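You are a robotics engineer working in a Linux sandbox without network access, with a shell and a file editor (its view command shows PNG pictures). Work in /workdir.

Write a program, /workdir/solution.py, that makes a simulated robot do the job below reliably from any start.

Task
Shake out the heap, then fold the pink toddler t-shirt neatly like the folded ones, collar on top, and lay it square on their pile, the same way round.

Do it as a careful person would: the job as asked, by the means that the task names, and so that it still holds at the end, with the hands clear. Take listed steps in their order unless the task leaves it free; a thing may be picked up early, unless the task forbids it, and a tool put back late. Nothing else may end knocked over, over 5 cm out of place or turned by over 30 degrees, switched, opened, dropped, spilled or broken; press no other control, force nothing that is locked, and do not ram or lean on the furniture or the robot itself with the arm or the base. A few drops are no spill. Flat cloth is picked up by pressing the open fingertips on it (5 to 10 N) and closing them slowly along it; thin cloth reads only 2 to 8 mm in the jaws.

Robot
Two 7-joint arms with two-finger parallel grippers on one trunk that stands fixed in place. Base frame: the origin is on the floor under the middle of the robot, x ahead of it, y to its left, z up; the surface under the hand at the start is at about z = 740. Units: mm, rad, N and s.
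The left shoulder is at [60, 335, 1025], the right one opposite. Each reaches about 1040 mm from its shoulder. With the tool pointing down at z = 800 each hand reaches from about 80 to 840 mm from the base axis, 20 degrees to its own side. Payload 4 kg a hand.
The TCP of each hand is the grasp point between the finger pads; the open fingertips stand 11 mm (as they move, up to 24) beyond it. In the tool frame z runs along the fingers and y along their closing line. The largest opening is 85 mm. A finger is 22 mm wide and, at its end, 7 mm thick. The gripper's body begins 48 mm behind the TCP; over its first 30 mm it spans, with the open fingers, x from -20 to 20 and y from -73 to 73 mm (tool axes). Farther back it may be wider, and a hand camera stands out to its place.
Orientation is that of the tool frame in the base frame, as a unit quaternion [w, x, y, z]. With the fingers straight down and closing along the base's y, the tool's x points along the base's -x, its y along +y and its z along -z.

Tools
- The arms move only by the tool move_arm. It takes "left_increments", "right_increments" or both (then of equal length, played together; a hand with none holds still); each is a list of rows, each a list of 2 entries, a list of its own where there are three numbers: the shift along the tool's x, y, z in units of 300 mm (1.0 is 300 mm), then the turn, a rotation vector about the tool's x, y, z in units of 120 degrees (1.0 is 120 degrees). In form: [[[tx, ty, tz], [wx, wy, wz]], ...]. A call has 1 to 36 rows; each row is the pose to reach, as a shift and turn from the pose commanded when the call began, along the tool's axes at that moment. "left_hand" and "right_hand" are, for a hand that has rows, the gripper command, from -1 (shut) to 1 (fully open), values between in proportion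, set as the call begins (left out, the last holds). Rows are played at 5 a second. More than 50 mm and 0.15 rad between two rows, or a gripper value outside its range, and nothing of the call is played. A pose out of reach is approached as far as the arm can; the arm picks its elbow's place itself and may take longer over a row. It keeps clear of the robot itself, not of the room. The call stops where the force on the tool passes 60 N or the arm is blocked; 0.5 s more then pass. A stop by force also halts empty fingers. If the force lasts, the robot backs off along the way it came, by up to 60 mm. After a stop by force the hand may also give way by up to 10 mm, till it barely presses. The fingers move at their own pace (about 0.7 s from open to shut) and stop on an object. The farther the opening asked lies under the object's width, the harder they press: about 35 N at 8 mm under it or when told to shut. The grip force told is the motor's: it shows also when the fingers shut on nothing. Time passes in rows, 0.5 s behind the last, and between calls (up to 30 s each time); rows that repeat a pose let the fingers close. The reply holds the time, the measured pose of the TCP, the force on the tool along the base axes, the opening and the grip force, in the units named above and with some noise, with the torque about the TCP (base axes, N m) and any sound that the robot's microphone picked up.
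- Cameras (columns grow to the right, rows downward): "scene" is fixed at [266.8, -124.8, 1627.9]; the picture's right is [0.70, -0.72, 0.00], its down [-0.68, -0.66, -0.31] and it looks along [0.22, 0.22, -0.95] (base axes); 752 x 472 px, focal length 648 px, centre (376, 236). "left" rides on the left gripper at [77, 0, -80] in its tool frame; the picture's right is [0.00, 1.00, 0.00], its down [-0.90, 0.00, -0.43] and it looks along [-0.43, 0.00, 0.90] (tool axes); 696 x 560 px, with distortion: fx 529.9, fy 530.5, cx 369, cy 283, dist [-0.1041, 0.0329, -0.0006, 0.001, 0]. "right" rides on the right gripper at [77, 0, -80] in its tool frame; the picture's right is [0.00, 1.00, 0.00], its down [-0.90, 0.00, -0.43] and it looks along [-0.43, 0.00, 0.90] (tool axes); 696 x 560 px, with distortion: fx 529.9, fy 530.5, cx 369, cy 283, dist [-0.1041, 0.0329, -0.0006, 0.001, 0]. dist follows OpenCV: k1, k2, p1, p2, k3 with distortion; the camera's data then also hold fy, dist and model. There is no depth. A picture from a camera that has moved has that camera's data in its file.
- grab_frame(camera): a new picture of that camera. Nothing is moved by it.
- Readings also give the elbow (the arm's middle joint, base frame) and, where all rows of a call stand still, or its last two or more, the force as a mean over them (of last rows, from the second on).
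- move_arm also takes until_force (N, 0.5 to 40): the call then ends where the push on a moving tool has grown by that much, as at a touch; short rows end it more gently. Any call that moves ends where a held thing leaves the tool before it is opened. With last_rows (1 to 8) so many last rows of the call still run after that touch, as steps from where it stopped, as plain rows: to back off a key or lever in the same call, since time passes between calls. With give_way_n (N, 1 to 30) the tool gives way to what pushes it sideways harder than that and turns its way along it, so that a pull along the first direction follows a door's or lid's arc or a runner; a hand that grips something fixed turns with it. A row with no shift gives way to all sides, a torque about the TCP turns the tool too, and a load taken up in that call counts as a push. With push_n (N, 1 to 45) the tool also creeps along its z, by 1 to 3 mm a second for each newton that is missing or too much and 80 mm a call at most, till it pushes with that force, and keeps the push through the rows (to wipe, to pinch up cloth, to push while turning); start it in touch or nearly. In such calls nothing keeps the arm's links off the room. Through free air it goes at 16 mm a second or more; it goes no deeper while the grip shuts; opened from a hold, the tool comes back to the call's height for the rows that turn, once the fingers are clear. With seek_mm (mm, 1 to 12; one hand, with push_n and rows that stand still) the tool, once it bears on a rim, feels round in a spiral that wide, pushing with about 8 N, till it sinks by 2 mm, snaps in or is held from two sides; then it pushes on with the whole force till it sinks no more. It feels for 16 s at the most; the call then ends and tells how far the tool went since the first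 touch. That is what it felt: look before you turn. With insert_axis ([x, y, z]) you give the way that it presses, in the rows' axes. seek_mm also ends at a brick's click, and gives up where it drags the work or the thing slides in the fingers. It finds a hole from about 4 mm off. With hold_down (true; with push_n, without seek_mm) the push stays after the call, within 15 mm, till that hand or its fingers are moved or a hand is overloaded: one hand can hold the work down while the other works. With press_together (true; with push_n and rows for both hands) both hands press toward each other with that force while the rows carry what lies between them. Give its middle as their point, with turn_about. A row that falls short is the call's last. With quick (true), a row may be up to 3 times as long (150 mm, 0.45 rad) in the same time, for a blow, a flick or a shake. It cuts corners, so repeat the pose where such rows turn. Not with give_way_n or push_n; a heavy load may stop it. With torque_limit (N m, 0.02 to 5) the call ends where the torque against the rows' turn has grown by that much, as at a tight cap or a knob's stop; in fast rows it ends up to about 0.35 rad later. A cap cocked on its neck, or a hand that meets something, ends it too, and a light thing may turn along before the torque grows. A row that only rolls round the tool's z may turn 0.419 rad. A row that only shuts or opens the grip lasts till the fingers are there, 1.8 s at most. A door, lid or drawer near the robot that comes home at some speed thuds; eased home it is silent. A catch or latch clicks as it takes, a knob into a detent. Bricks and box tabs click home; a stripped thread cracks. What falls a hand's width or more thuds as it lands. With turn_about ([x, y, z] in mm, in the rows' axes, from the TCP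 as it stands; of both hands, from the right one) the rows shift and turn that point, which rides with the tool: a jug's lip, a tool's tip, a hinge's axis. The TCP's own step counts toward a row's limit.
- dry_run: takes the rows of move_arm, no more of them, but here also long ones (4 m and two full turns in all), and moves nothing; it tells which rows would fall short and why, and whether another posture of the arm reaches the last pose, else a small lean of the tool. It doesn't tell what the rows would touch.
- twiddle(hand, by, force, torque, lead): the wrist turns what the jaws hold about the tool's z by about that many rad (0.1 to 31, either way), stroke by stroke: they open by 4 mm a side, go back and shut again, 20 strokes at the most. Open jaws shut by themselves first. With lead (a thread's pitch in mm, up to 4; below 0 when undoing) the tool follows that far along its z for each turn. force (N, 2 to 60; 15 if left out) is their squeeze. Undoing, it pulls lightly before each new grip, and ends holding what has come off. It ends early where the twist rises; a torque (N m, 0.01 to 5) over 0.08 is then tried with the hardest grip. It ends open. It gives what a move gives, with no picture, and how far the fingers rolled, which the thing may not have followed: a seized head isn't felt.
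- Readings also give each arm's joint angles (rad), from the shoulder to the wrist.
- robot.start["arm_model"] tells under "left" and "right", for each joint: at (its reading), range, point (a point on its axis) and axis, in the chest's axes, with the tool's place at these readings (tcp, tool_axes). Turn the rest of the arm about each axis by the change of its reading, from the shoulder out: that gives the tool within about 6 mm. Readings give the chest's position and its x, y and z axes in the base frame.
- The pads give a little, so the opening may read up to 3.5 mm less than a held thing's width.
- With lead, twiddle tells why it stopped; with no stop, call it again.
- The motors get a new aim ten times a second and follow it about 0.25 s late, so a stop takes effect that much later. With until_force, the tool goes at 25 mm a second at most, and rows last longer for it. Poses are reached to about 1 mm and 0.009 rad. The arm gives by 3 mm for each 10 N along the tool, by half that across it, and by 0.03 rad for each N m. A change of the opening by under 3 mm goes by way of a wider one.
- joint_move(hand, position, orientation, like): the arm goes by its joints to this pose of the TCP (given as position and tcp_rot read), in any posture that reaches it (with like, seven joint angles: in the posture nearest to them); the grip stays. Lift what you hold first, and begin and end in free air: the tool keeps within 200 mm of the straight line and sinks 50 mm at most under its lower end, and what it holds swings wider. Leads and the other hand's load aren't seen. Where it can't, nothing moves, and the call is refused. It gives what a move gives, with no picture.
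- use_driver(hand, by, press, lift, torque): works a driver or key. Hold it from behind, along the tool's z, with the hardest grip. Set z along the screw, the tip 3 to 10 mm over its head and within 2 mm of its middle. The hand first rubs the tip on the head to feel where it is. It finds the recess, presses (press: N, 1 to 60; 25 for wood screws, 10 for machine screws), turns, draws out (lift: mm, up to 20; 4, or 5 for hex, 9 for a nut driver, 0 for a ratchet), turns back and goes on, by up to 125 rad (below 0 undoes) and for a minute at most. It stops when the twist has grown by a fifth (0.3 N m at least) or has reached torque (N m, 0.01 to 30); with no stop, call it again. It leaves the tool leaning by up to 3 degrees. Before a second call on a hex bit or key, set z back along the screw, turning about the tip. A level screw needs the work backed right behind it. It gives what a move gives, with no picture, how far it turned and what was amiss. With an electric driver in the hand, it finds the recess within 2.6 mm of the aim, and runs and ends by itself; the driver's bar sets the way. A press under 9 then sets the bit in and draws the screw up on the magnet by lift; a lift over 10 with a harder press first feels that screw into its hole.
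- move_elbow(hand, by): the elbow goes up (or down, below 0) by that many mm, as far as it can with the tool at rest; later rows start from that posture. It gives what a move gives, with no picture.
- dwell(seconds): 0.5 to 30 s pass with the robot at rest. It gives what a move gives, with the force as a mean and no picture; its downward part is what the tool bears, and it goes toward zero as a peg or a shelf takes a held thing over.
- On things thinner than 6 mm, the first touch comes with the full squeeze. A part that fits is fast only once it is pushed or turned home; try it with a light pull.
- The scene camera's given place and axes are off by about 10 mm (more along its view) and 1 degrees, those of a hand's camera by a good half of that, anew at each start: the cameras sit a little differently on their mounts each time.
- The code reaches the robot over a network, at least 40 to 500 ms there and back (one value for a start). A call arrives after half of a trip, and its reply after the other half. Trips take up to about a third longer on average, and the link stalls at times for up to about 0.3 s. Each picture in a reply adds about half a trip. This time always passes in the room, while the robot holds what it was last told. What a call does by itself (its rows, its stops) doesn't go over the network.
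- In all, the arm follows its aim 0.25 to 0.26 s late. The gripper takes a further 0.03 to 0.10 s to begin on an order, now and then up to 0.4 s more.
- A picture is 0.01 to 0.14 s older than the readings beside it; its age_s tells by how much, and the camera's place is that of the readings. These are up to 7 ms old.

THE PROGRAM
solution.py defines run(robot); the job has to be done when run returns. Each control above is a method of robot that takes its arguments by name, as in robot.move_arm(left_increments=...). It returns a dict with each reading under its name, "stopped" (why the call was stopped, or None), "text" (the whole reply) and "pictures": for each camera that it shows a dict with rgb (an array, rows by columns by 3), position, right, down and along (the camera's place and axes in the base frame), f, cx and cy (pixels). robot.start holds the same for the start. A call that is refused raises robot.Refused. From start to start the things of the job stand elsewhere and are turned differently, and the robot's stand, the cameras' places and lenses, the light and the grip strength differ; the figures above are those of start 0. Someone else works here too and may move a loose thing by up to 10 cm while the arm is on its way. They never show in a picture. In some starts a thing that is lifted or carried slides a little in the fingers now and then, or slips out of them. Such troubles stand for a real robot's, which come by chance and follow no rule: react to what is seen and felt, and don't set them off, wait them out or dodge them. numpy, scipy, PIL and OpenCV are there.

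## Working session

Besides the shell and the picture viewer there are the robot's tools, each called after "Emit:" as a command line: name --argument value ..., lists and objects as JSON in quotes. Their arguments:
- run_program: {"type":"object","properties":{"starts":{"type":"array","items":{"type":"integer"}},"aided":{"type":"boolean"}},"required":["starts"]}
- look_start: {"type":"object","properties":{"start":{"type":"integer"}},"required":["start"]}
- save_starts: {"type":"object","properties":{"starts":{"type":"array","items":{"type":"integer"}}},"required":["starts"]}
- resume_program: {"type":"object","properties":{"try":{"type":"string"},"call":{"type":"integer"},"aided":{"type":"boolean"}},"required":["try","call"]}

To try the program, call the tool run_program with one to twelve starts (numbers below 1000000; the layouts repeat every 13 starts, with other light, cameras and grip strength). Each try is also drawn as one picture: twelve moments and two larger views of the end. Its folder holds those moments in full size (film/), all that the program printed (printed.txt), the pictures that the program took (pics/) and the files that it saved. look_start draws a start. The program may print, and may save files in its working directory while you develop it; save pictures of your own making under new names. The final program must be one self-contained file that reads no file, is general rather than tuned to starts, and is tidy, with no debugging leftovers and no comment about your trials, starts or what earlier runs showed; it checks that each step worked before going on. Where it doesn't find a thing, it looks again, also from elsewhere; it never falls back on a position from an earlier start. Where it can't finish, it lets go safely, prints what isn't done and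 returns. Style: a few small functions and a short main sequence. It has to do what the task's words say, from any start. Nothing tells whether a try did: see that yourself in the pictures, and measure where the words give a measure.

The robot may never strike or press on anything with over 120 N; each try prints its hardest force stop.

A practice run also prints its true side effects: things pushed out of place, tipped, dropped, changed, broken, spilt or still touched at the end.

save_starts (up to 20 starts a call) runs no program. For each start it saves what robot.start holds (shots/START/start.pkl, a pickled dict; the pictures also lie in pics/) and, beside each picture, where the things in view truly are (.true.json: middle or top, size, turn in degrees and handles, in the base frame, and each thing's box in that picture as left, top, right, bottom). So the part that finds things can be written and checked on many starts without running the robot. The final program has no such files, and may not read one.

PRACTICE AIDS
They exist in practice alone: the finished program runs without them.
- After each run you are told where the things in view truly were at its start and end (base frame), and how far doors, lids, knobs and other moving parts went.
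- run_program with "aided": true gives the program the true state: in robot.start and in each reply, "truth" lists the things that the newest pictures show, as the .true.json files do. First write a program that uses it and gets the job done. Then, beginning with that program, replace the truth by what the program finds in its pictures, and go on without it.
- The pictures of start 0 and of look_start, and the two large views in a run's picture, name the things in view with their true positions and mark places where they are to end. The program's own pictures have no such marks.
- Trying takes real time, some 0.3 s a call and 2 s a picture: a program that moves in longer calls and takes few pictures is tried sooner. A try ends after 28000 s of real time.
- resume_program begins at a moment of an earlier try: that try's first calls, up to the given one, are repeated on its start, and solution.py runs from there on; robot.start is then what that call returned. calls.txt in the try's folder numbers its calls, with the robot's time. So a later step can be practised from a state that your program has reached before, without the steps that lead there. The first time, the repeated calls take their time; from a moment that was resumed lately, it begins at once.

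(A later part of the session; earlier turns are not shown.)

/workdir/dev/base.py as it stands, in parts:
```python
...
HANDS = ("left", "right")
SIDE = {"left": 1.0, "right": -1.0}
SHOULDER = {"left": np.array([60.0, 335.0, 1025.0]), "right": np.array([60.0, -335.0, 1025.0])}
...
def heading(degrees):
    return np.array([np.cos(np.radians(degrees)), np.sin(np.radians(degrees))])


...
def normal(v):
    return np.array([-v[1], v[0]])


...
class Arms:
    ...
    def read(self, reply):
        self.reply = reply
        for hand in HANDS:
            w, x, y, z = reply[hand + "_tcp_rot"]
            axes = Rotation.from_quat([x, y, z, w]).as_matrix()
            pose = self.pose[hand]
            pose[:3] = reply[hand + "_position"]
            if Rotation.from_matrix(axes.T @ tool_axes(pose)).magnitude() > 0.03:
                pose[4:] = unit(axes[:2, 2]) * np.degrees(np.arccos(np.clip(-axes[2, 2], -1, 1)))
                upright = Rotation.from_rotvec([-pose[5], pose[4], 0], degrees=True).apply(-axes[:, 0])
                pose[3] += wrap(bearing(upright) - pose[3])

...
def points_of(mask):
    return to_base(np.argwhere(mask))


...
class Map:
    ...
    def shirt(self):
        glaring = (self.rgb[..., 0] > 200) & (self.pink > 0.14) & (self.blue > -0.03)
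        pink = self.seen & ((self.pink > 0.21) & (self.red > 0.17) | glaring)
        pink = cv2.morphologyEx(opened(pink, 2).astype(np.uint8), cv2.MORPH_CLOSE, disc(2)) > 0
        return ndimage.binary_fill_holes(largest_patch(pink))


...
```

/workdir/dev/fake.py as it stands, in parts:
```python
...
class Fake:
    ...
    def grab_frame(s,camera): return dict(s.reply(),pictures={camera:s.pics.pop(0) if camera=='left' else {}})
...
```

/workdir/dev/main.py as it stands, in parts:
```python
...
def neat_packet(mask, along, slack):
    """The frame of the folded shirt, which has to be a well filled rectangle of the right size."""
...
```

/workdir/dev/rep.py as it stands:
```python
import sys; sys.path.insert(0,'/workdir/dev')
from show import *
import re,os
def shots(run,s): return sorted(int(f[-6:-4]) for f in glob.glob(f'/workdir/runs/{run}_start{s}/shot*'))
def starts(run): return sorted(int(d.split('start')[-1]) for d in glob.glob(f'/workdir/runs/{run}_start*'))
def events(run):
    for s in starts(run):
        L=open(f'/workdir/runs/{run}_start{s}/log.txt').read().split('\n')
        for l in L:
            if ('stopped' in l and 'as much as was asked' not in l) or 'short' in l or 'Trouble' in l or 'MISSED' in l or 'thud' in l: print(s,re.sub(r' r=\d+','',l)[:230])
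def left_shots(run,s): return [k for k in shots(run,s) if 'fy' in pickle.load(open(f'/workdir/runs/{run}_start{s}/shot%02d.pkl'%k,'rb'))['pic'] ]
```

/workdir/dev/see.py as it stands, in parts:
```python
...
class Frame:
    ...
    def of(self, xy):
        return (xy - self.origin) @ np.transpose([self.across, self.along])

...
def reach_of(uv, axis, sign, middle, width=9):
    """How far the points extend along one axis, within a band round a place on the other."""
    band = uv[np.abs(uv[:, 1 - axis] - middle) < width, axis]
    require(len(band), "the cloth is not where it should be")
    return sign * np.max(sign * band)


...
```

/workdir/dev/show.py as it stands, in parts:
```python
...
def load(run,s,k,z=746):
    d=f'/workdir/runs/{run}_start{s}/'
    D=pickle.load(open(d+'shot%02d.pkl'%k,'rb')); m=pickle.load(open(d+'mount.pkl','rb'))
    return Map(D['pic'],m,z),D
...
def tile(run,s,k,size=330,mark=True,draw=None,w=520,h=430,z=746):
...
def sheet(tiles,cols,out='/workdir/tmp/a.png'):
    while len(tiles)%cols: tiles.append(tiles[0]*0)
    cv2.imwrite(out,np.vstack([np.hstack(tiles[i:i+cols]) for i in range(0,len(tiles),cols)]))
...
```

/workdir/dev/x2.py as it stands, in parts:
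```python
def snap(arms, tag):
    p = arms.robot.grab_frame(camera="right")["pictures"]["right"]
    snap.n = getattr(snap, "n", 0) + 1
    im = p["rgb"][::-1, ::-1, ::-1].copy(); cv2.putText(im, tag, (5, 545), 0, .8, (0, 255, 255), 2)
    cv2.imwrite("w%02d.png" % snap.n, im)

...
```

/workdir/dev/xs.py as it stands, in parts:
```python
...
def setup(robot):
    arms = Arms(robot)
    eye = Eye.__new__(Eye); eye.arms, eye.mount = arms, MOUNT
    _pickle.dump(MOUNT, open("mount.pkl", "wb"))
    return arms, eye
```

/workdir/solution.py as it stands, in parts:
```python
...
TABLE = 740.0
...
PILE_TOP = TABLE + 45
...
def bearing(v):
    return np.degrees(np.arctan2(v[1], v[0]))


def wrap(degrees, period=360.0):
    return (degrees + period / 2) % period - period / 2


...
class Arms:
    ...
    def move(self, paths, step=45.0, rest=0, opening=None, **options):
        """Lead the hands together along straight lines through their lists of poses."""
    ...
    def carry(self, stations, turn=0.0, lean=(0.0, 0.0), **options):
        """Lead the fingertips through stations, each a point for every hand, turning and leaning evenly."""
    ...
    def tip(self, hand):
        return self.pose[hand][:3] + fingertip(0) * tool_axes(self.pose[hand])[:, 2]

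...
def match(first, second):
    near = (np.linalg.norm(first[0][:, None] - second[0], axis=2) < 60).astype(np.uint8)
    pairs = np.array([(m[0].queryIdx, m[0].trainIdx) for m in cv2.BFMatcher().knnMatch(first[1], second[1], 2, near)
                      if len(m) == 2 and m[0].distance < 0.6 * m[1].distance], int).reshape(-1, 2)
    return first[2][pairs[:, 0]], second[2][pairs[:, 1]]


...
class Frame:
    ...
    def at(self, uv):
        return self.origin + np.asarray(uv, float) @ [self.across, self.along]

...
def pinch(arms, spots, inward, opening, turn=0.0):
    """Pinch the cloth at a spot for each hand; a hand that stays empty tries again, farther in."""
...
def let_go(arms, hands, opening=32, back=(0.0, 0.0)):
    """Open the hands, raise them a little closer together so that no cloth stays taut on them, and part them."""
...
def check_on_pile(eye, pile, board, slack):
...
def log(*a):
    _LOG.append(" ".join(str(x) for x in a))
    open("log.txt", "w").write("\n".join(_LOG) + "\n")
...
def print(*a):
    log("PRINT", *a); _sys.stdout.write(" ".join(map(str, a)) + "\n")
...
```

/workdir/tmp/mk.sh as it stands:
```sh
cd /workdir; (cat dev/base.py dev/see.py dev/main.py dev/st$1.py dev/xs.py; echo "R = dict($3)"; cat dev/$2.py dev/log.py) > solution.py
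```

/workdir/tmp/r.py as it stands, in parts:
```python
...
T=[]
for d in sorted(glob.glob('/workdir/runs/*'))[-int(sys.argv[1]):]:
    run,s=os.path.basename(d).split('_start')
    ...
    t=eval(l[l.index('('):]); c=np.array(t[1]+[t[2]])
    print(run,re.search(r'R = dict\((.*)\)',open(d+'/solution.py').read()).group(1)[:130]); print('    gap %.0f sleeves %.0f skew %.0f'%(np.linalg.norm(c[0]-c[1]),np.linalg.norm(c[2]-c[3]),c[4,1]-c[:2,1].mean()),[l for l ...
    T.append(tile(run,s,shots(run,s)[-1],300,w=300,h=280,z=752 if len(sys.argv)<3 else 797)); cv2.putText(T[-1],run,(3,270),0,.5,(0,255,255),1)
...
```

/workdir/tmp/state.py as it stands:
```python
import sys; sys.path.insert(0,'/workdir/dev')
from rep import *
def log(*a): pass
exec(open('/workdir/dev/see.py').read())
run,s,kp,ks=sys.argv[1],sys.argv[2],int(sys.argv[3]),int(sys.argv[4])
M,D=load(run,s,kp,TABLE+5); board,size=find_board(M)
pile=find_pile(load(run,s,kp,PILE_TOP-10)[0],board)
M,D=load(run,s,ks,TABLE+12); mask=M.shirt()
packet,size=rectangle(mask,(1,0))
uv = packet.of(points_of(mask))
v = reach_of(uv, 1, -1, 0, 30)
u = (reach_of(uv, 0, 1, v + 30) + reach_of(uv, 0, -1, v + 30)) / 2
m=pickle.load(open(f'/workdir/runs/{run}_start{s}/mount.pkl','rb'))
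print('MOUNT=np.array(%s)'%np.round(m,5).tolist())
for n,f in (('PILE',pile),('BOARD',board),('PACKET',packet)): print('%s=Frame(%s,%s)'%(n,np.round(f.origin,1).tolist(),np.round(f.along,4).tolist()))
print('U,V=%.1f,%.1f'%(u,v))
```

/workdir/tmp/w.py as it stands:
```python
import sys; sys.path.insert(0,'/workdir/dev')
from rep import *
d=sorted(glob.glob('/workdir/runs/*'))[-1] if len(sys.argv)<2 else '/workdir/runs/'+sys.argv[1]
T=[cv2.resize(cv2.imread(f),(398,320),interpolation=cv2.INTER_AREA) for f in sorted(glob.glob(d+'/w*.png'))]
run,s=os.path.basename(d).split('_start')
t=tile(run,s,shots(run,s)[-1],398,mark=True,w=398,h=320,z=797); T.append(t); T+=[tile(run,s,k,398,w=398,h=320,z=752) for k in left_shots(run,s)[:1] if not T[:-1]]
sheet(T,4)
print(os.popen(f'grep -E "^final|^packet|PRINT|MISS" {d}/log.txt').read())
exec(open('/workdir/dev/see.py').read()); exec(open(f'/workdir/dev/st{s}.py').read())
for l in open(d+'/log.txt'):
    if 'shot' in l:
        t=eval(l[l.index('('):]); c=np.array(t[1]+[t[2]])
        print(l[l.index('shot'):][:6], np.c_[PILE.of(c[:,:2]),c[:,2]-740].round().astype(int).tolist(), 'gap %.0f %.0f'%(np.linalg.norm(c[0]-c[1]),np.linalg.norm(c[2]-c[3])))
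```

View /workdir/tmp/a.png

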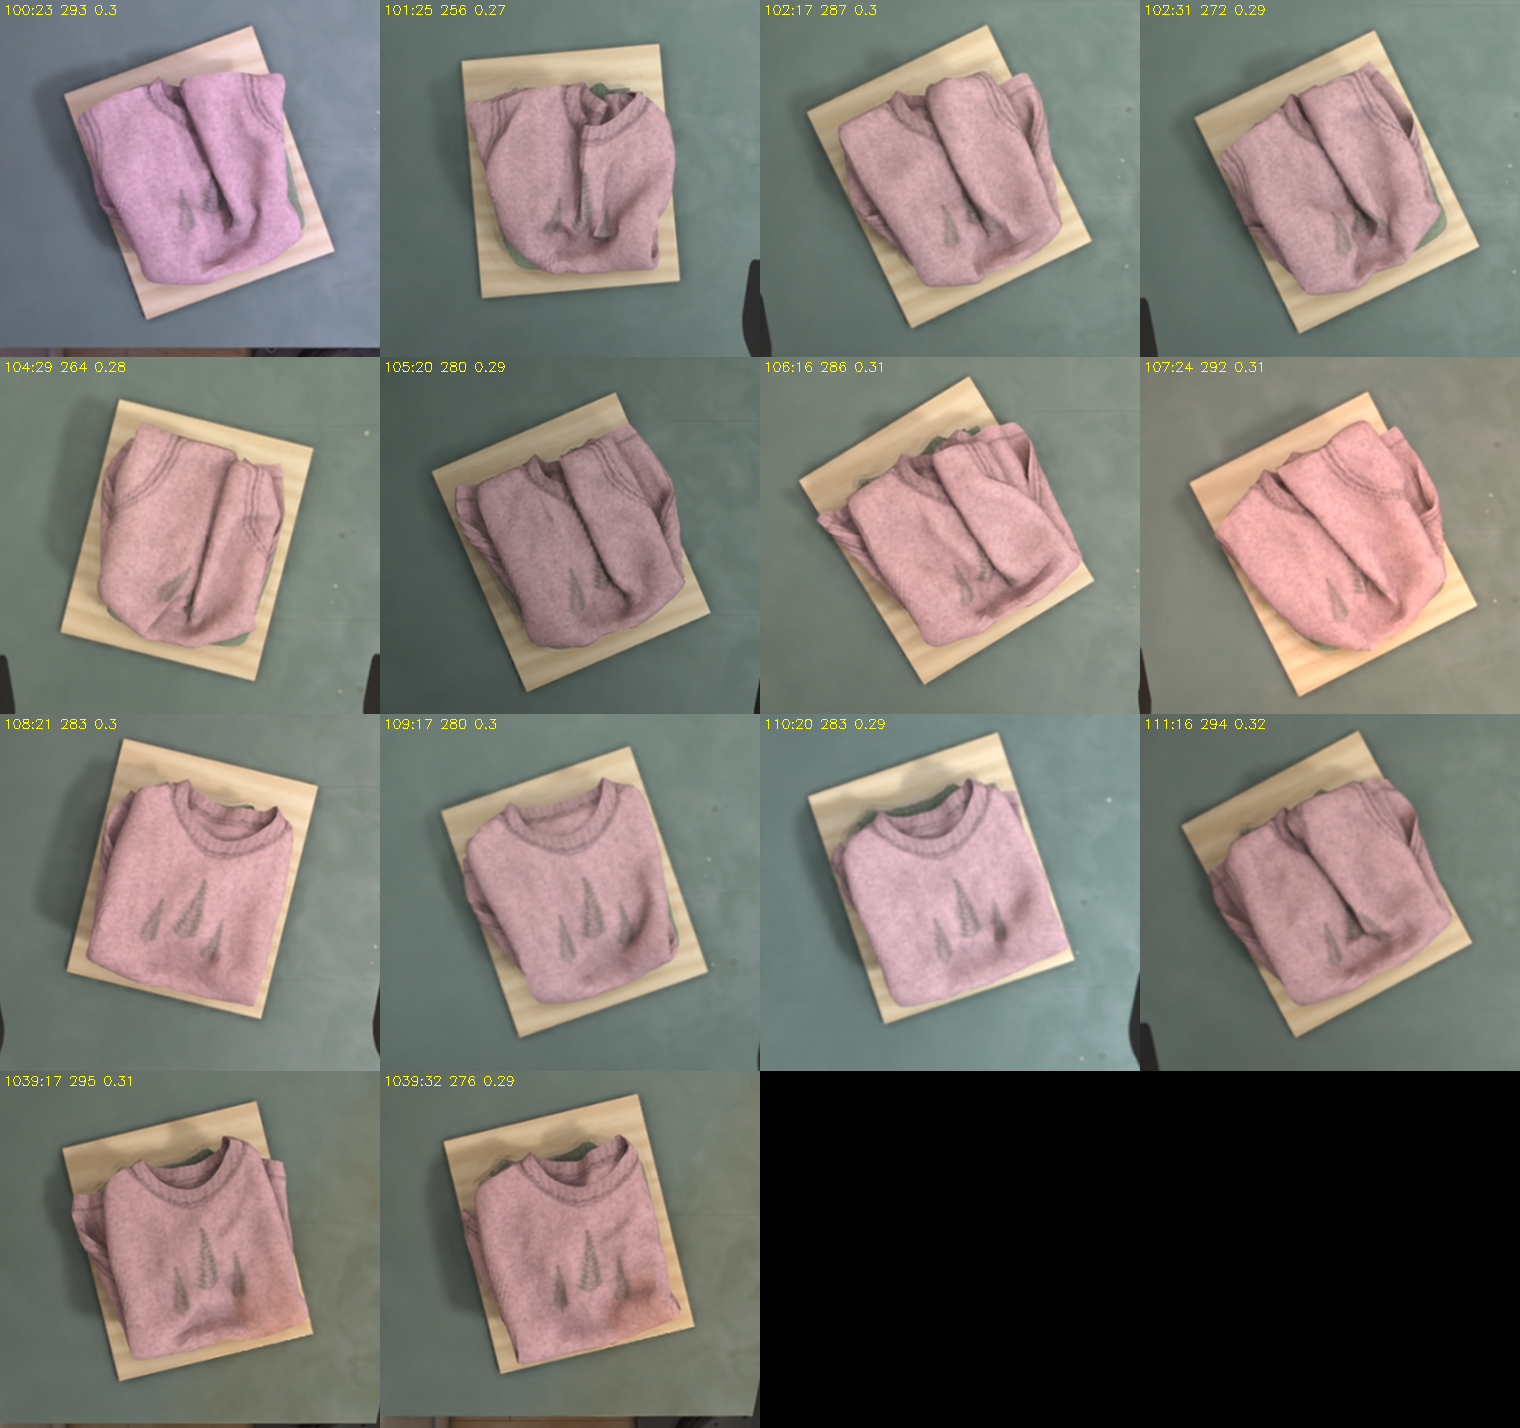

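```bash
cd /workdir; cat > tmp/f.py <<'E'
import glob,re,sys
for d in sorted(glob.glob('runs/%s_*'%sys.argv[1])):
    L=[(float(m.group(2)),m.group(1)) for m in (re.match(r'#\d+ (\S+) t=([\d.]+)',l) for l in open(d+'/log.txt')) if m]
    out=[]
    for f in sorted(glob.glob(d+'/film/*')):
        t=float(re.search(r'_(\d+)s',f).group(1))
        n=[(tt,w) for tt,w in L if tt>=t-0.6]
        if n and ('tow' in n[0][1] or 'turn_over' in n[0][1]): out.append((f.split('/')[-1],n[0][1]))
    print(d,out)
E
python3 tmp/f.py 029; grep -E "turn_over|tow_onto" runs/029_start102/log.txt | cut -c1-170 | head -24; for r in 014 015 016 017 018 019 020 021 022 023 024 025 026 027 028; do echo $r $(grep -E "^R = " runs/${r}_start1029/solution.py | cut -c1-200) $(grep -c . runs/${r}_start1029/log.txt); done; cat dev/x2.py dev/x4.py
```

```text
runs/029_start100 []
runs/029_start101 [('10_603s.png', 'pinch<turn_over')]
runs/029_start102 []
runs/029_start1039 []
runs/029_start104 []
runs/029_start105 []
runs/029_start106 []
runs/029_start107 []
runs/029_start108 []
runs/029_start109 [('10_308s.png', 'pinch<turn_over')]
runs/029_start110 []
runs/029_start111 []
#128 pinch<turn_over t=276.5 r=1876 | l [588, -66, 842] F[-0.4, -1.1, -1.1] w29.7 e176 | r [499, -480, 1001] F[-0.8, 0.2, 0.3] w29.9 e-578 
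#129 pinch<turn_over t=277.8 r=1878 
#130 pinch<turn_over t=281.5 r=1896 | l [590, -68, 772] F[0.1, -0.1, 0.6] w29.7 e170 
#133 turn_over<fold_and_stack t=290.1 r=1992 | l [755, -66, 820] F[0.1, -0.4, 0.4] w3.3 e193 
#134 tow_onto<fold_and_stack t=292.7 r=2018 | l [789, 82, 824] F[0.4, 0.8, -0.1] w3.3 e250 
#135 tow_onto<fold_and_stack t=296.5 r=2054 | l [861, 424, 824] F[-0.4, 0.8, -1.6] w3.3 e432 
#136 tow_onto<fold_and_stack t=301.3 r=2123 | l [656, 386, 874] F[0.9, 0.2, 0.0] w3.1 e384 
#137 tow_onto<fold_and_stack t=305.8 r=2206 | l [499, 309, 822] F[-0.1, 0.6, -0.2] w3.1 e343 
#138 let_go<tow_onto t=307.1 r=2226 | l [499, 309, 822] F[-0.4, 0.4, -0.3] w30.4 e343 
#139 let_go<tow_onto t=308.7 r=2238 | l [462, 352, 944] F[0.2, 0.3, -0.2] w30.4 e354 
#286 pinch<turn_over t=613.7 r=3684 | l [583, -65, 845] F[0.8, -0.2, 0.3] w29.8 e188 | r [499, -480, 1000] F[0.3, 0.5, 0.1] w30.5 e-519 
#287 pinch<turn_over t=615.0 r=3685 
#288 pinch<turn_over t=618.9 r=3699 | l [587, -67, 772] F[0.1, -0.4, 2.2] w29.8 e184 
#291 turn_over<fold_and_stack t=627.7 r=3774 | l [752, -50, 819] F[0.1, -0.1, -0.9] w3.1 e204 
#292 tow_onto<fold_and_stack t=630.1 r=3800 | l [787, 91, 825] F[-0.2, 0.5, -0.5] w2.9 e260 
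#293 tow_onto<fold_and_stack t=633.7 r=3843 | l [862, 423, 827] F[-0.6, 0.0, 0.8] w2.9 e438 
#294 tow_onto<fold_and_stack t=638.4 r=3926 | l [656, 385, 874] F[0.3, 0.3, -0.3] w2.2 e408 
#295 tow_onto<fold_and_stack t=642.8 r=4026 | l [498, 310, 823] F[-0.2, 0.5, 0.6] w2.2 e370 
#296 let_go<tow_onto t=643.9 r=4042 | l [498, 310, 823] F[0.2, 0.1, -0.6] w30.4 e370 
#297 let_go<tow_onto t=645.5 r=4053 | l [462, 352, 945] F[0.9, 1.0, 0.5] w30.4 e377 
014 47
015 33
016 32
017 48
018 36
019 37
020 R = dict(edge=10, open=30, step=7, path=((-100, 110), (-30, 150), (40, 150), (110, 115), (170, 60))) 16
021 R = dict(edge=3, open=30, step=20, path=((-100, 110), (-30, 155), (40, 160), (110, 125), (175, 60))) 14
022 R = dict(edge=10, open=30, step=45, path=((-100, 110), (-30, 155), (40, 160), (110, 125), (175, 60))) 15
023 R = dict(edge=10, open=30, step=25, path=((-110, 120), (-60, 185), (0, 190), (60, 150), (130, 100), (185, 50))) 15
024 R = dict(two=58, edge=10, open=30, step=25, path=((-100, 110), (-30, 155), (40, 160), (110, 125), (175, 60))) 15
025 R = dict(edge=10, open=30, step=45, path=((-110, 120), (-60, 185), (0, 190), (60, 150), (130, 100), (185, 50))) 15
026 R = dict(edge=10, open=30, step=35, path=((-110, 120), (-60, 180), (0, 180), (60, 160), (130, 115), (190, 55))) 15
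027 R = dict(edge=5, open=30, step=35, path=((-110, 120), (-60, 190), (0, 200), (60, 160), (130, 105), (185, 50))) 15
028 R = dict(edge=16, open=40, step=35, path=((-110, 120), (-60, 185), (0, 190), (60, 150), (130, 100), (185, 50))) 14
def snap(arms, tag):
    p = arms.robot.grab_frame(camera="right")["pictures"]["right"]
    snap.n = getattr(snap, "n", 0) + 1
    im = p["rgb"][::-1, ::-1, ::-1].copy(); cv2.putText(im, tag, (5, 545), 0, .8, (0, 255, 255), 2)
    cv2.imwrite("w%02d.png" % snap.n, im)

def main(robot):
    arms = Arms(robot)
    eye = Eye.__new__(Eye); eye.arms, eye.mount = arms, MOUNT
    _pickle.dump(MOUNT, open("mount.pkl", "wb"))
    pile, packet, u, v = PILE, PACKET, U, V
    turn = wrap(bearing(pile.along) - bearing(packet.along)) + 180
    pinch(arms, {"left": packet.at([u, v + 10])}, {"left": packet.along}, 30, turn)
    arms.move({"right": [np.array([620, -380, 950, -270, 0, 50.0])]}, opening=85, step=90, quick=True)
    arms.carry([{"left": np.r_[packet.at([u, v + way]), TABLE + z]} for way, z in ((0, 30), (-20, 100), (30, 170), (90, 215), (100, 270))], step=25)
    snap(arms, "lifted")
    start = np.r_[pile.at([0, 125]), PILE_TOP + 225]
    here = arms.tip("left")
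    arms.carry([{"left": here + (start - here) * part} for part in (0.25, 0.5)], turn / 2, step=30)
    snap(arms, "half")
    arms.carry([{"left": here + (start - here) * part} for part in (0.75, 1)], turn / 2, step=30)
    arms.move({"right": [np.array([780, 60, 950, -270, 0, 35.0])]}, step=90, quick=True)
    snap(arms, "there")
    for vv, z in ((125, 150), (80, 140), (30, 112), (-20, 68), (-50, 36), (-69, 14)):
        arms.carry([{"left": np.r_[pile.at([0, vv]), PILE_TOP + z]}], step=15)
        snap(arms, f"lay {vv} {z}")
    let_go(arms, ["left"], 30, -40 * pile.along)
    check_on_pile(eye, pile, BOARD, 3)
run = main
def main(robot):
    arms, eye = setup(robot)
    pile, packet, u, v = PILE, PACKET, U, V
    pinch(arms, {"left": packet.at([u, v + 10])}, {"left": packet.along}, 30, 180)
    radius, trail = 55, 105
    pivot = packet.at([u, v + 10 + trail - 60]) + [0, -radius]
    arms.carry([{"left": np.r_[packet.at([u, v + 10 - 60]), TABLE + 35]}], step=25)
    arms.carry([{"left": np.r_[pivot + radius * heading(a - 90) + trail * heading(a), TABLE + 35]} for a in np.linspace(180, 360, 11)[1:]], 180, step=30)
    arms.carry([{"left": np.r_[pivot + [trail + 20, -radius], TABLE + 20]}], step=30)
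    let_go(arms, ["left"], 30)
    _, mask = eye.shirt(TABLE + 12)
    packet = neat_packet(mask, (-1, 0), 3)
    uv = packet.of(points_of(mask))
    spots = {}
    for hand in HANDS:
        u = reach_of(uv, 0, -SIDE[hand], -50) + SIDE[hand] * 24
        spots[hand] = packet.at([u, reach_of(uv, 1, -1, u) + 10])
    turn = wrap(bearing(pile.along) - bearing(-packet.along))
    pinch(arms, spots, {h: packet.along for h in HANDS}, 30, turn)
    span = np.linalg.norm(spots["left"] - spots["right"]); mid = (spots["left"] + spots["right"]) / 2
    def pair(centre, z, angle):
        return {h: np.r_[centre + SIDE[h] * heading(angle + 90) * span / 2, z] for h in HANDS}
    a0 = bearing(-packet.along)
    arms.carry([pair(mid + way * packet.along, TABLE + z, a0) for way, z in ((0, 30), (-20, 100), (30, 170), (90, 215), (100, 260))], step=25)
    here = mid + 100 * packet.along; there = pile.at([0, 115])
    robot.grab_frame(camera="scene")
    arms.carry([pair(here + (there - here) * p, TABLE + 260, a0 + turn * p) for p in (0.25, 0.5, 0.75, 1)], turn, step=30)
    robot.grab_frame(camera="scene")
    arms.carry([pair(pile.at([0, vv]), PILE_TOP + z, a0 + turn) for vv, z in ((115, 160), (80, 145), (30, 112))], step=15)
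    robot.grab_frame(camera="scene")
    arms.carry([pair(pile.at([0, vv]), PILE_TOP + z, a0 + turn) for vv, z in ((-20, 72), (-55, 38), (-74, 14))], step=15)
    robot.grab_frame(camera="scene")
    let_go(arms, HANDS, 30, -40 * pile.along)
    arms.move({"right": [PARK["right"]]}, step=90, quick=True)
    check_on_pile(eye, pile, BOARD, 3)
run = main
```

```bash
cd /workdir; cat > tmp/reach.py <<'E'
import pickle,glob,numpy as np,json
seen={}
for s in range(1000,1040):
    f=glob.glob(f'shots/{s}/pics/*scene*.true.json') or glob.glob(f'shots/{s}/*scene*.true.json')
    T=json.load(open(f[0]))
    if s==1000: print(json.dumps(T)[:2500])
E
python3 tmp/reach.py; cat dev/kin.py | head -50; cat dev/kin2.py
```

```text
{"time_s": 0.0, "things": [{"name": "pink toddler t-shirt", "centre": [525.0, -39.0, 759.0], "corners": [[420.0, -46.0, 750.0], [488.0, -135.0, 748.0], [645.0, -73.0, 743.0], [515.0, 84.0, 742.0]], "top_z": 799.0, "own_corners": [[522.0, -57.0, 741.0], [438.0, 1.0, 749.0], [485.0, -33.0, 750.0], [617.0, -79.0, 741.0]], "lies_open": 0.32, "neck": [494.0, 75.0, 742.0], "box": [297, 182, 462, 332]}, {"name": "folded toddler t-shirt", "centre": [531.0, 376.0, 776.0], "size": [163.0, 178.0, 20.0], "yaw": -75.0, "tilt": 0, "foot_top_z": [766.0, 786.0], "box": [0, 250, 134, 399]}, {"name": "folded toddler t-shirt", "centre": [539.0, 387.0, 756.0], "size": [163.0, 178.0, 20.0], "yaw": -78.0, "tilt": 0, "foot_top_z": [744.0, 768.0], "box": [4, 351, 131, 401]}, {"name": "shirt board", "centre": [535.0, 382.0, 743.0], "size": [200.0, 240.0, 6.0], "yaw": -76.0, "tilt": 0, "foot_top_z": [740.0, 746.0], "box": [0, 222, 171, 450]}]}
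import pickle, numpy as np
from scipy.spatial.transform import Rotation as Rot
from scipy.optimize import least_squares
DOWN = np.diag([-1.0, 1.0, -1.0])
def Rz(d): return Rot.from_euler("z", d, degrees=True).as_matrix()
def Ry(d): return Rot.from_euler("y", d, degrees=True).as_matrix()
def Rx(d): return Rot.from_euler("x", d, degrees=True).as_matrix()
def down(yaw): return Rz(yaw) @ DOWN
def model(s=3):
    return pickle.load(open(f'/workdir/shots/{s}/start.pkl','rb'))['arm_model']
def rod(a,t):
    K=np.array([[0,-a[2],a[1]],[a[2],0,-a[0]],[-a[1],a[0],0]]); return np.eye(3)+np.sin(t)*K+(1-np.cos(t))*K@K
def fk(m,q):
    R=np.eye(3); t=np.array([0,0,1024.8]); pts=[]; axs=[]
    for i in range(7):
        p=np.array(m['point'][i]); a=np.array(m['axis'][i]); a=a/np.linalg.norm(a)
        pts.append(R@p+t); axs.append(R@a)
        Q=rod(a,q[i]-m['at'][i])
        t=t+R@(p-Q@p); R=R@Q
    return R@np.array(m['tcp'])+t, R@np.array(m['tool_axes']).T, np.array(pts), np.array(axs)
def ik(m,q,p,R,it=60):
    q=np.array(q,float); lo,hi=np.array(m['range']).T
    for _ in range(it):
        P,Q,pts,axs=fk(m,q)
        e=np.r_[(p-P)/300,Rot.from_matrix(R@Q.T).as_rotvec()]
        if np.abs(e).max()<1e-3: break
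        J=np.vstack([np.cross(axs,P-pts).T/300,axs.T])
        w=np.ones(7)
        for _ in range(3):
            Jw=J*w
            dq=w*(Jw.T@np.linalg.solve(Jw@Jw.T+1e-3*np.eye(6),e))
            bad=((q+dq>hi)|(q+dq<lo))&(w>0)
            if not bad.any(): break
            w[bad]=0
        q=np.clip(q+dq*min(1,0.2/np.abs(dq).max()),lo,hi)
    P,Q,pts,axs=fk(m,q)
    return q,np.linalg.norm(p-P),np.linalg.norm(Rot.from_matrix(R@Q.T).as_rotvec()),pts
def follow(m,ways,q=None,verbose=True):
    q=np.array(m['at']) if q is None else q
    for p,R in ways:
        p=np.array(p,float); P,Q,_,_=fk(m,q); rv=Rot.from_matrix(Q.T@R).as_rotvec()
        n=int(max(np.linalg.norm(p-P)/40,np.linalg.norm(rv)/.13))+1; worst=0; ey=-1e9; zmax=0
        for k in range(1,n+1):
            q,e,a,pts=ik(m,q,P+(p-P)*k/n,Q@Rot.from_rotvec(rv*k/n).as_matrix()); worst=max(worst,e+300*a); ey=max(ey,np.abs(pts[:,1]).max()); zmax=max(zmax,pts[:,2].max())
        if verbose: print(np.round(p),'err %.0f worst %.0f'%(e+300*a,worst),np.round(q,2),'elbow',np.round(pts[3]),'wrist',np.round(pts[5]),'ymax %.0f zmax %.0f'%(ey,zmax))
    return q
import kin, numpy as np
exec(open('/workdir/dev/base.py').read())
M=kin.model()
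def qfollow(h,q,poses,start):
    cur=np.array(start,float); worst=0; qs=[]
    for p in poses:
        n=int(max(np.linalg.norm((p-cur)[:3])/40,np.linalg.norm((p-cur)[3:])/8))+1
        for k in range(1,n+1):
            s=cur+(p-cur)*k/n; q,e,a,pts=kin.ik(M[h],q,s[:3],tool_axes(s)); worst=max(worst,e+300*a)
        cur=p; qs.append((q.copy(),pts,worst))
    return qs
def chain(pts,p):
    L=[pts[1],pts[3],pts[5],p[:3]-100*tool_axes(p)[:,2]]
    return np.vstack([np.linspace(a,b,15) for a,b in zip(L,L[1:])])
PARK = {"left": np.array([520, 330, 1050, 180, 0, 0.0]), "right": np.array([500, -480, 1000, -180, 0, 0.0])}
Q0={h:qfollow(h,np.array(M[h]['at']),[PARK[h]],np.r_[np.array(M[h]['tcp'])+[0,0,1025],0,0,0])[-1][0] for h in HANDS}
def test(name,paths):
    R={h:qfollow(h,Q0[h],paths[h],PARK[h]) for h in HANDS}
    print(name)
    for i in range(len(paths['left'])):
        a,b=[chain(R[h][i][1],paths[h][i]) for h in HANDS]
        print('  gap %.0f'%(np.linalg.norm(a[:,None]-b,axis=2).min()-92),*['%s err %.0f q7 %.1f q6 %.1f lean %.0f,%.0f ey %.0f'%(h[0],R[h][i][2],R[h][i][0][6],R[h][i][0][5],*paths[h][i][4:],R[h][i][1][3][1]) for h in HANDS],sep=' | ')
```

```bash
cd /workdir; cat > tmp/reach.py <<'E'
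import pickle,glob,numpy as np,json
exec(open('dev/base.py').read())
for s in range(1000,1040):
    f=glob.glob(f'shots/{s}/pics/*scene*.true.json') or glob.glob(f'shots/{s}/*scene*.true.json')
    T=json.load(open(f[0]))['things']
    P=[t for t in T if 'folded' in t['name']]
    if not P: print(s,'none'); continue
    t=max(P,key=lambda t:t['centre'][2]); c=np.array(t['centre'][:2]); d=heading(t['yaw']+90); a=normal(d)
    far=np.r_[c+78*d-55*a,800]; near=np.r_[c-78*d-55*a,800]
    print(s%13,s,c,t['yaw']+90,'far %.0f near %.0f'%(np.linalg.norm(far-SHOULDER['right']),np.linalg.norm(near-SHOULDER['right'])))
E
python3 tmp/reach.py | sort -n; python3 - <<'E'
import pickle,numpy as np
m=pickle.load(open('/workdir/shots/1000/start.pkl','rb'))['arm_model']['right']
for k,v in m.items(): print(k,np.round(v,2).tolist())
E
```

```text
0 1001 [628. 321.] -13.0 far 890 near 815
0 1014 [628. 321.] -13.0 far 890 near 815
0 1027 [628. 321.] -13.0 far 890 near 815
1 1002 [625. 374.] 25.0 far 982 near 843
1 1015 [625. 374.] 25.0 far 982 near 843
1 1028 [625. 374.] 25.0 far 982 near 843
2 1003 [627. 361.] 33.0 far 984 near 838
2 1016 [627. 361.] 33.0 far 984 near 838
2 1029 [627. 361.] 33.0 far 984 near 838
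3 1004 [537. 326.] 28.0 far 894 near 755
3 1017 [537. 327.] 28.0 far 894 near 756
3 1030 [537. 326.] 28.0 far 894 near 755
4 1005 [651. 356.] -13.0 far 929 near 856
4 1018 [651. 356.] -13.0 far 929 near 856
4 1031 [651. 356.] -13.0 far 929 near 856
5 1006 [552. 304.] 20.0 far 877 near 746
5 1019 [552. 305.] 20.0 far 878 near 747
5 1032 [552. 305.] 20.0 far 878 near 747
6 1007 [660. 306.] 20.0 far 953 near 815
6 1020 [660. 306.] 20.0 far 953 near 815
6 1033 [660. 306.] 20.0 far 953 near 815
7 1008 [598. 450.] 29.0 far 1025 near 886
7 1021 [598. 450.] 29.0 far 1025 near 886
7 1034 [598. 450.] 29.0 far 1025 near 886
8 1009 [523. 421.] 4.0 far 920 near 828
8 1022 [523. 421.] 4.0 far 920 near 828
8 1035 [522. 421.] 4.0 far 919 near 828
9 1010 [524. 349.] 21.0 far 893 near 765
9 1023 [524. 349.] 21.0 far 893 near 765
9 1036 [524. 349.] 21.0 far 893 near 765
10 1011 [544. 453.] 6.0 far 960 near 864
10 1024 [544. 453.] 6.0 far 960 near 864
10 1037 [544. 453.] 6.0 far 960 near 864
11 1012 [569. 343.] 27.0 far 925 near 787
11 1025 [570. 342.] 27.0 far 925 near 786
11 1038 [569. 343.] 27.0 far 925 near 787
12 1000 [531. 376.] 15.0 far 908 near 791
12 1013 [531. 375.] 15.0 far 907 near 790
12 1026 [531. 376.] 15.0 far 908 near 791
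12 1039 [531. 375.] 15.0 far 907 near 790
at [-0.22, 0.3, -0.82, 1.53, 0.22, 1.4, 2.52]
range [[-3.05, 3.05], [-2.2, 2.2], [-3.05, 3.05], [0.03, 2.53], [-3.05, 3.05], [-2.04, 2.04], [-3.05, 3.05]]
point [[60.0, -330.0, -128.4], [58.9, -335.3, 0.0], [118.1, -354.7, 201.0], [175.2, -362.7, 403.4], [339.2, -238.3, 370.5], [424.2, -177.5, 353.0], [424.3, -177.2, 185.6]]
axis [[0.0, 0.0, 1.0], [0.21, 0.98, 0.0], [-0.29, 0.06, -0.96], [-0.54, 0.82, 0.22], [-0.8, -0.57, 0.16], [-0.58, 0.81, 0.0], [-0.0, -0.0, 1.0]]Traceback (most recent call last):
  File "<stdin>", line 3, in <module>
    return _wrapfunc(a, 'round', decimals=decimals, out=out)
    return _wrapit(obj, method, *args, **kwds)
    result = getattr(arr, method)(*args, **kwds)
numpy._core._exceptions._UFuncOutputCastingError: Cannot cast ufunc 'multiply' output from dtype('float64') to dtype('bool') with casting rule 'same_kind'
```

```bash
cd /workdir; grep -nE "^#12[0-9]|^pile|^packet" runs/029_start102/log.txt | head -14 | cut -c1-200; sed -n 120,130p runs/029_start102/calls.txt; python3 tmp/state.py 029 102 15 16 > dev/st102.py; cat dev/st102.py
cat > dev/x8.py <<'E'
def corners(tag):
    pass
def main(robot):
    arms, eye = setup(robot)
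    pile, packet, u, v = PILE, PACKET, U, V
    turn = wrap(bearing(pile.along) - bearing(packet.along)) + 180
    pinch(arms, {"left": packet.at([u, v + 11])}, {"left": packet.along}, 30, turn)
    arms.move({"right": [np.array([640, -380, 950, -270, 0, 35.0])]}, opening=85, step=90, quick=True)
    roll = R["roll"]
    arms.carry([{"left": np.r_[packet.at([u, v + way]), TABLE + z]} for way, z in roll], step=25)
    snap(arms, "rolled")
    along = packet.along
    radius, trail = 70, 95
    pivot = pile.at([-radius, 195])
    here = np.r_[arms.tip("left")[:2], TABLE + 60]
    way = pivot - (here[:2] - trail * along)
    first = bearing(way) - np.degrees(np.arcsin(min(1, radius / np.linalg.norm(way))))
    last = bearing(pile.along) + 180

    def on_bend(angle):
        z = np.interp(last - angle, [0, 50], [R["top"], 60])
        return np.r_[pivot + radius * heading(angle - 90) + trail * heading(angle), TABLE + z]

    arms.carry([{"left": here + (on_bend(first) - here) * 0.3}], first - bearing(along), step=25)
    arms.carry([{"left": on_bend(first)}], step=25)
    arms.move({"right": [np.array([740, 40, 1000, -270, 0, 30.0])]}, opening=85, step=90, quick=True)
    snap(arms, "first")
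    A = np.linspace(first, last, 11)[1:]
    for k in range(2):
        arms.carry([{"left": on_bend(angle)} for angle in A[5 * k:5 * k + 5]], (last - first) / 2, step=25)
        snap(arms, f"bend {k}")
    for part in R["climb"]:
        arms.carry([{"left": np.r_[pile.at([0, vv]), PILE_TOP + z]} for vv, z in part], step=15)
        snap(arms, f"lay {part[-1]}")
    let_go(arms, ["left"], 30, -40 * pile.along)
    check_on_pile(eye, pile, BOARD, 3)
run = main
E
bash tmp/mk.sh 102 x8 'roll=((0, 30), (-120, 50), (-110, 120), (-60, 182), (0, 185), (60, 155), (130, 105), (185, 60)), top=110, climb=(((70,112),),((30,115),),((-15,88),),((-52,52),(-80,26),(-74,14)))'; python3 -c "import ast;ast.parse(open('/workdir/solution.py').read())"
```

```text
138:#120 pile<fold_and_stack t=265.8 r=1860 | l [532, 366, 1241] F[-0.8, 0.0, -0.2] w85.2 e342 | r [499, -480, 999] F[0.5, 0.7, 0.4] w85.2 e-584 
139:#121 pile<fold_and_stack t=267.1 r=1862 
140:#122 pile<fold_and_stack<run shot14 (0.27, [[740.0, -96.0, 744.0], [744.0, -47.0, 746.0], [649.0, -68.0, 748.0], [666.0, -67.0, 768.0]], [745.0, -77.0, 742.0], 778.0)
141:#123 pile<fold_and_stack t=268.9 r=1865 | l [535, 351, 1151] F[-0.2, 0.8, 0.4] w85.2 e342 | r [500, -481, 1000] F[0.2, 0.5, -0.8] w85.2 e-580 
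142:#124 pile<fold_and_stack<run shot15 (0.27, [[740.0, -96.0, 744.0], [744.0, -47.0, 746.0], [649.0, -68.0, 748.0], [666.0, -67.0, 768.0]], [745.0, -77.0, 742.0], 778.0)
143:pile [155. 165.] 15
144:#125 shirt<fold_and_stack t=271.7 r=1870 | l [520, -53, 1235] F[0.6, 0.0, -0.3] w85.2 e200 | r [501, -480, 999] F[0.1, -0.2, 0.5] w85.2 e-580 
145:#126 shirt<fold_and_stack t=273.1 r=1871 
146:#127 shirt<fold_and_stack<run shot16 (0.27, [[740.0, -96.0, 744.0], [744.0, -47.0, 746.0], [649.0, -68.0, 748.0], [666.0, -67.0, 768.0]], [745.0, -77.0, 742.0], 778.0)
147:packet [664. -70.] 0 [163. 173.] 0.93
149:#128 pinch<turn_over t=276.5 r=1876 | l [588, -66, 842] F[-0.4, -1.1, -1.1] w29.7 e176 | r [499, -480, 1001] F[-0.8, 0.2, 0.3] w29.9 e-578 
150:#129 pinch<turn_over t=277.8 r=1878 
163:packet [564. 346.] 12 [186. 185.] 0.82
328:pile [155. 165.] 15
120 265.8 s move_arm
121 267.1 s dwell
122 267.3 s grab_frame
123 268.9 s move_arm
124 269.0 s grab_frame
125 271.7 s move_arm
126 273.1 s dwell
127 273.2 s grab_frame
128 276.5 s move_arm
129 277.8 s dwell
130 281.5 s move_arm
MOUNT=np.array([-3.02816, -0.66699, 0.36972, -0.00089, -0.00103, 0.00544, -0.00314])
PILE=Frame([564.9, 342.9],[0.9002, 0.4354])
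BOARD=Frame([569.8, 350.2],[0.9002, 0.4354])
PACKET=Frame([664.5, -70.5],[1.0, 0.0])
U,V=0.5,-86.5
```

Emit:
resume_program --try "029_start102" --call 127 --aided true

```text
start 102: the program ran to its end; ended at 325 s after 29 calls; force stops 0; side effects: none; picture: runs/030_start102/film.png
truly, at the start (base frame, mm): pink toddler t-shirt middle [510.0, -29.0, 761.0], its own corners (two of the hem, then the upper outer ends) [[507.0, 56.0, 743.0], [435.0, 25.0, 743.0], [431.0, -50.0, 741.0], [588.0, -10.0, 741.0]], the middle of its top edge [474.0, -67.0, 741.0], 25% lying open; folded toddler t-shirt middle [569.0, 343.0, 776.0], turned -63.0 degrees; folded toddler t-shirt middle [574.0, 354.0, 756.0], turned -66.0 degrees; shirt board middle [572.0, 349.0, 743.0], turned -64.0 degrees
truly, at the end (base frame, mm): pink toddler t-shirt middle [571.0, 348.0, 800.0], its own corners (two of the hem, then the upper outer ends) [[584.0, 445.0, 758.0], [669.0, 288.0, 784.0], [622.0, 349.0, 792.0], [610.0, 395.0, 787.0]], the middle of its top edge [638.0, 367.0, 789.0], 32% lying open; folded toddler t-shirt middle [569.0, 343.0, 776.0], turned -63.0 degrees; folded toddler t-shirt middle [574.0, 354.0, 756.0], turned -66.0 degrees; shirt board middle [572.0, 349.0, 743.0], turned -64.0 degrees
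```

```bash
cd /workdir; python3 tmp/w.py
```

```text
packet [566. 344.] 14 [196. 186.] 0.81
final [1. 2.] -12

shot01 [[-477, -145, 2], [-329, -61, 6], [-419, -82, 15], [-427, -98, 4], [-389, -132, 7]] gap 170 20
shot02 [[-212, 302, 2], [-72, 175, 5], [-125, 250, 13], [-144, 252, 4], [-156, 203, 7]] gap 189 21
shot03 [[-36, 365, 2], [-80, 169, 3], [-46, 253, 13], [-54, 270, 4], [-101, 255, 5]] gap 200 20
shot04 [[110, 161, 2], [-93, 162, 2], [-3, 163, 15], [10, 175, 4], [-25, 216, 1]] gap 203 21
shot05 [[100, 93, 8], [-93, 107, 8], [-19, 105, 20], [27, 113, 12], [-14, 134, 4]] gap 193 48
shot06 [[90, 74, 10], [-87, 86, 12], [-19, 100, 39], [29, 99, 28], [-11, 116, 19]] gap 177 50
shot07 [[90, 75, 11], [-86, 90, 20], [-20, 94, 50], [27, 96, 35], [-11, 113, 35]] gap 177 49
shot08 [[84, 62, 18], [-95, 70, 44], [-20, 53, 52], [27, 63, 47], [-11, 76, 50]] gap 180 49
shot09 [[84, 62, 18], [-95, 70, 44], [-19, 54, 52], [27, 63, 47], [-10, 76, 49]] gap 180 48
```

View /workdir/tmp/a.png

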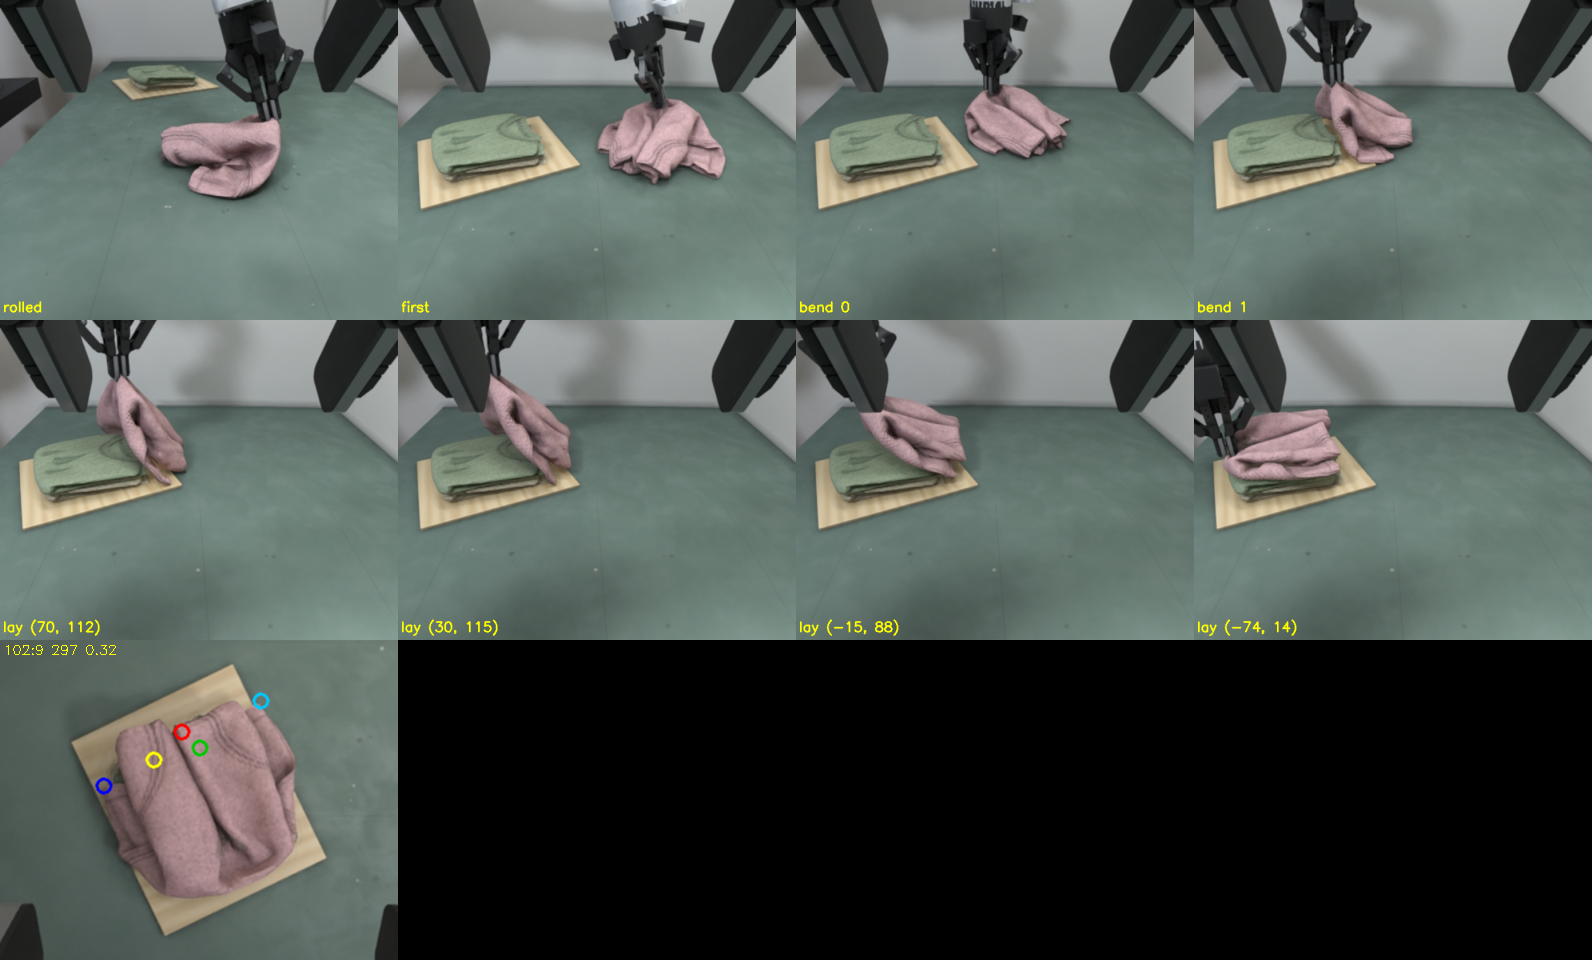

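```bash
cd /workdir; cat > dev/x9.py <<'E'
def scene(arms, tag):
    p = arms.robot.grab_frame(camera="scene")["pictures"]["scene"]
    snap.n = getattr(snap, "n", 0) + 1
    d = np.array([640, -70, 790]) - p["position"]; z = d @ p["along"]
    c = (p["cx"] + p["f"] * (d @ p["right"]) / z, p["cy"] + p["f"] * (d @ p["down"]) / z)
    im = cv2.resize(cv2.getRectSubPix(p["rgb"][:, :, ::-1].copy(), (348, 280), c), (696, 560)); cv2.putText(im, tag, (5, 545), 0, .8, (0, 255, 255), 2)
    cv2.imwrite("w%02d.png" % snap.n, im)
def main(robot):
    arms, eye = setup(robot)
    _, mask = eye.shirt(TABLE + 12)
    packet = neat_packet(mask, (1, 0), 3)
    uv = packet.of(points_of(mask))
    spots, inward = {}, {}
    for hand in HANDS:
        if R["mode"] == "end":
            u = reach_of(uv, 0, SIDE[hand], 50) - SIDE[hand] * R["side"]
            spots[hand], inward[hand] = packet.at([u, reach_of(uv, 1, 1, u, 4) - R["edge"]]), -packet.along
        else:
            u = reach_of(uv, 0, SIDE[hand], 50) - SIDE[hand] * R["edge"]
            spots[hand], inward[hand] = packet.at([u, reach_of(uv, 1, 1, u, 4) - R["side"]]), -SIDE[hand] * packet.across
    pinch(arms, spots, inward, R["open"])
    st = lambda way, z: {h: np.r_[spots[h] + way * packet.along, TABLE + z] for h in HANDS}
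    for part in R["path"]:
        arms.carry([st(*p) for p in part], step=R.get("step", 20))
        if part is not R["path"][-1]: scene(arms, str(part[-1]))
    let_go(arms, HANDS, 30, R.get("back", 0) * packet.along)
    _, mask = eye.shirt(TABLE + 12)
    neat_packet(mask, (1, 0), 9)
run = main
E
bash tmp/mk.sh 102 x9 'mode="end", side=22, edge=12, open=34, path=(((0,40),(-15,110),(0,190)),((0,165),(-40,152),(-95,115),(-140,60),(-165,20)))'
```

```text
(no output)
```

Emit:
resume_program --try "029_start102" --call 127 --aided true

```text
start 102: the program ran to its end; ended at 297 s after 13 calls; force stops 0; side effects: none; picture: runs/031_start102/film.png
truly, at the start (base frame, mm): pink toddler t-shirt middle [510.0, -29.0, 761.0], its own corners (two of the hem, then the upper outer ends) [[507.0, 56.0, 743.0], [435.0, 25.0, 743.0], [431.0, -50.0, 741.0], [588.0, -10.0, 741.0]], the middle of its top edge [474.0, -67.0, 741.0], 25% lying open; folded toddler t-shirt middle [569.0, 343.0, 776.0], turned -63.0 degrees; folded toddler t-shirt middle [574.0, 354.0, 756.0], turned -66.0 degrees; shirt board middle [572.0, 349.0, 743.0], turned -64.0 degrees
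truly, at the end (base frame, mm): pink toddler t-shirt middle [639.0, -39.0, 757.0], its own corners (two of the hem, then the upper outer ends) [[546.0, -93.0, 758.0], [543.0, -47.0, 756.0], [643.0, -54.0, 756.0], [707.0, -67.0, 770.0]], the middle of its top edge [638.0, 47.0, 760.0], 34% lying open
```

```bash
cd /workdir; cat > tmp/v.py <<'E'
import sys; sys.path.insert(0,'/workdir/dev')
from rep import *
T=[]
for d in sorted(glob.glob('/workdir/runs/*'))[-int(sys.argv[1]):]:
    run,s=os.path.basename(d).split('_start')
    print(run,re.search(r'R = dict\((.*)\)',open(d+'/solution.py').read()).group(1)[:200])
    for l in open(d+'/log.txt'):
        if 'shot' in l and '(' in l:
            t=eval(l[l.index('('):]); c=np.array(t[1]+[t[2]])
            print('  ',l[l.index('shot'):][:6], (c-[0,0,740]).round().astype(int).tolist(), 'gap %.0f %.0f top %.0f'%(np.linalg.norm(c[0]-c[1]),np.linalg.norm(c[2]-c[3]),t[3]-740))
        elif l.startswith(('packet','MISS','PRINT','final','pinch')): print('  ',l.strip()[:200])
    ls=left_shots(run,s)
    ls=[k for k in ls if 'snap' not in pickle.load(open(d+'/shot%02d.pkl'%k,'rb'))['where']]
    T+=[cv2.resize(cv2.imread(f),(398,320),interpolation=cv2.INTER_AREA) for f in sorted(glob.glob(d+'/w*.png'))]
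    for k in ls[-int(sys.argv[2]) if len(sys.argv)>2 else -1:]:
        onpile='check_on_pile' in pickle.load(open(d+'/shot%02d.pkl'%k,'rb'))['where']
        T.append(tile(run,s,k,398,w=318,h=256,z=797 if onpile else 752)[:320]); cv2.putText(T[-1],run,(3,310),0,.5,(0,255,255),1)
sheet(T,min(len(T),4))
E
python3 tmp/v.py 1 2
```

```text
031 mode="end", side=22, edge=12, open=34, path=(((0,40),(-15,110),(0,190)),((0,165),(-40,152),(-95,115),(-140,60),(-165,20)))
   shot01 [[740, -96, 4], [744, -47, 6], [649, -68, 8], [666, -67, 28], [745, -77, 2]] gap 49 26 top 38
   packet [665. -70.] -1 [164. 173.] 0.92
   pinch {'left': [727.0, -9.0, 764.0, 269.0, 6.0, -8.0], 'right': [732.0, -130.0, 764.0, -271.0, 0.0, 5.0]} 58
   shot02 [[744, -110, 189], [756, -29, 186], [730, -51, 89], [761, -66, 41], [777, 32, 113]] gap 82 59 top 206
   shot03 [[546, -93, 18], [543, -47, 16], [643, -54, 16], [707, -67, 30], [638, 47, 20]] gap 46 67 top 48
   packet [627. -38.] 4 [193. 199.] 0.83
```

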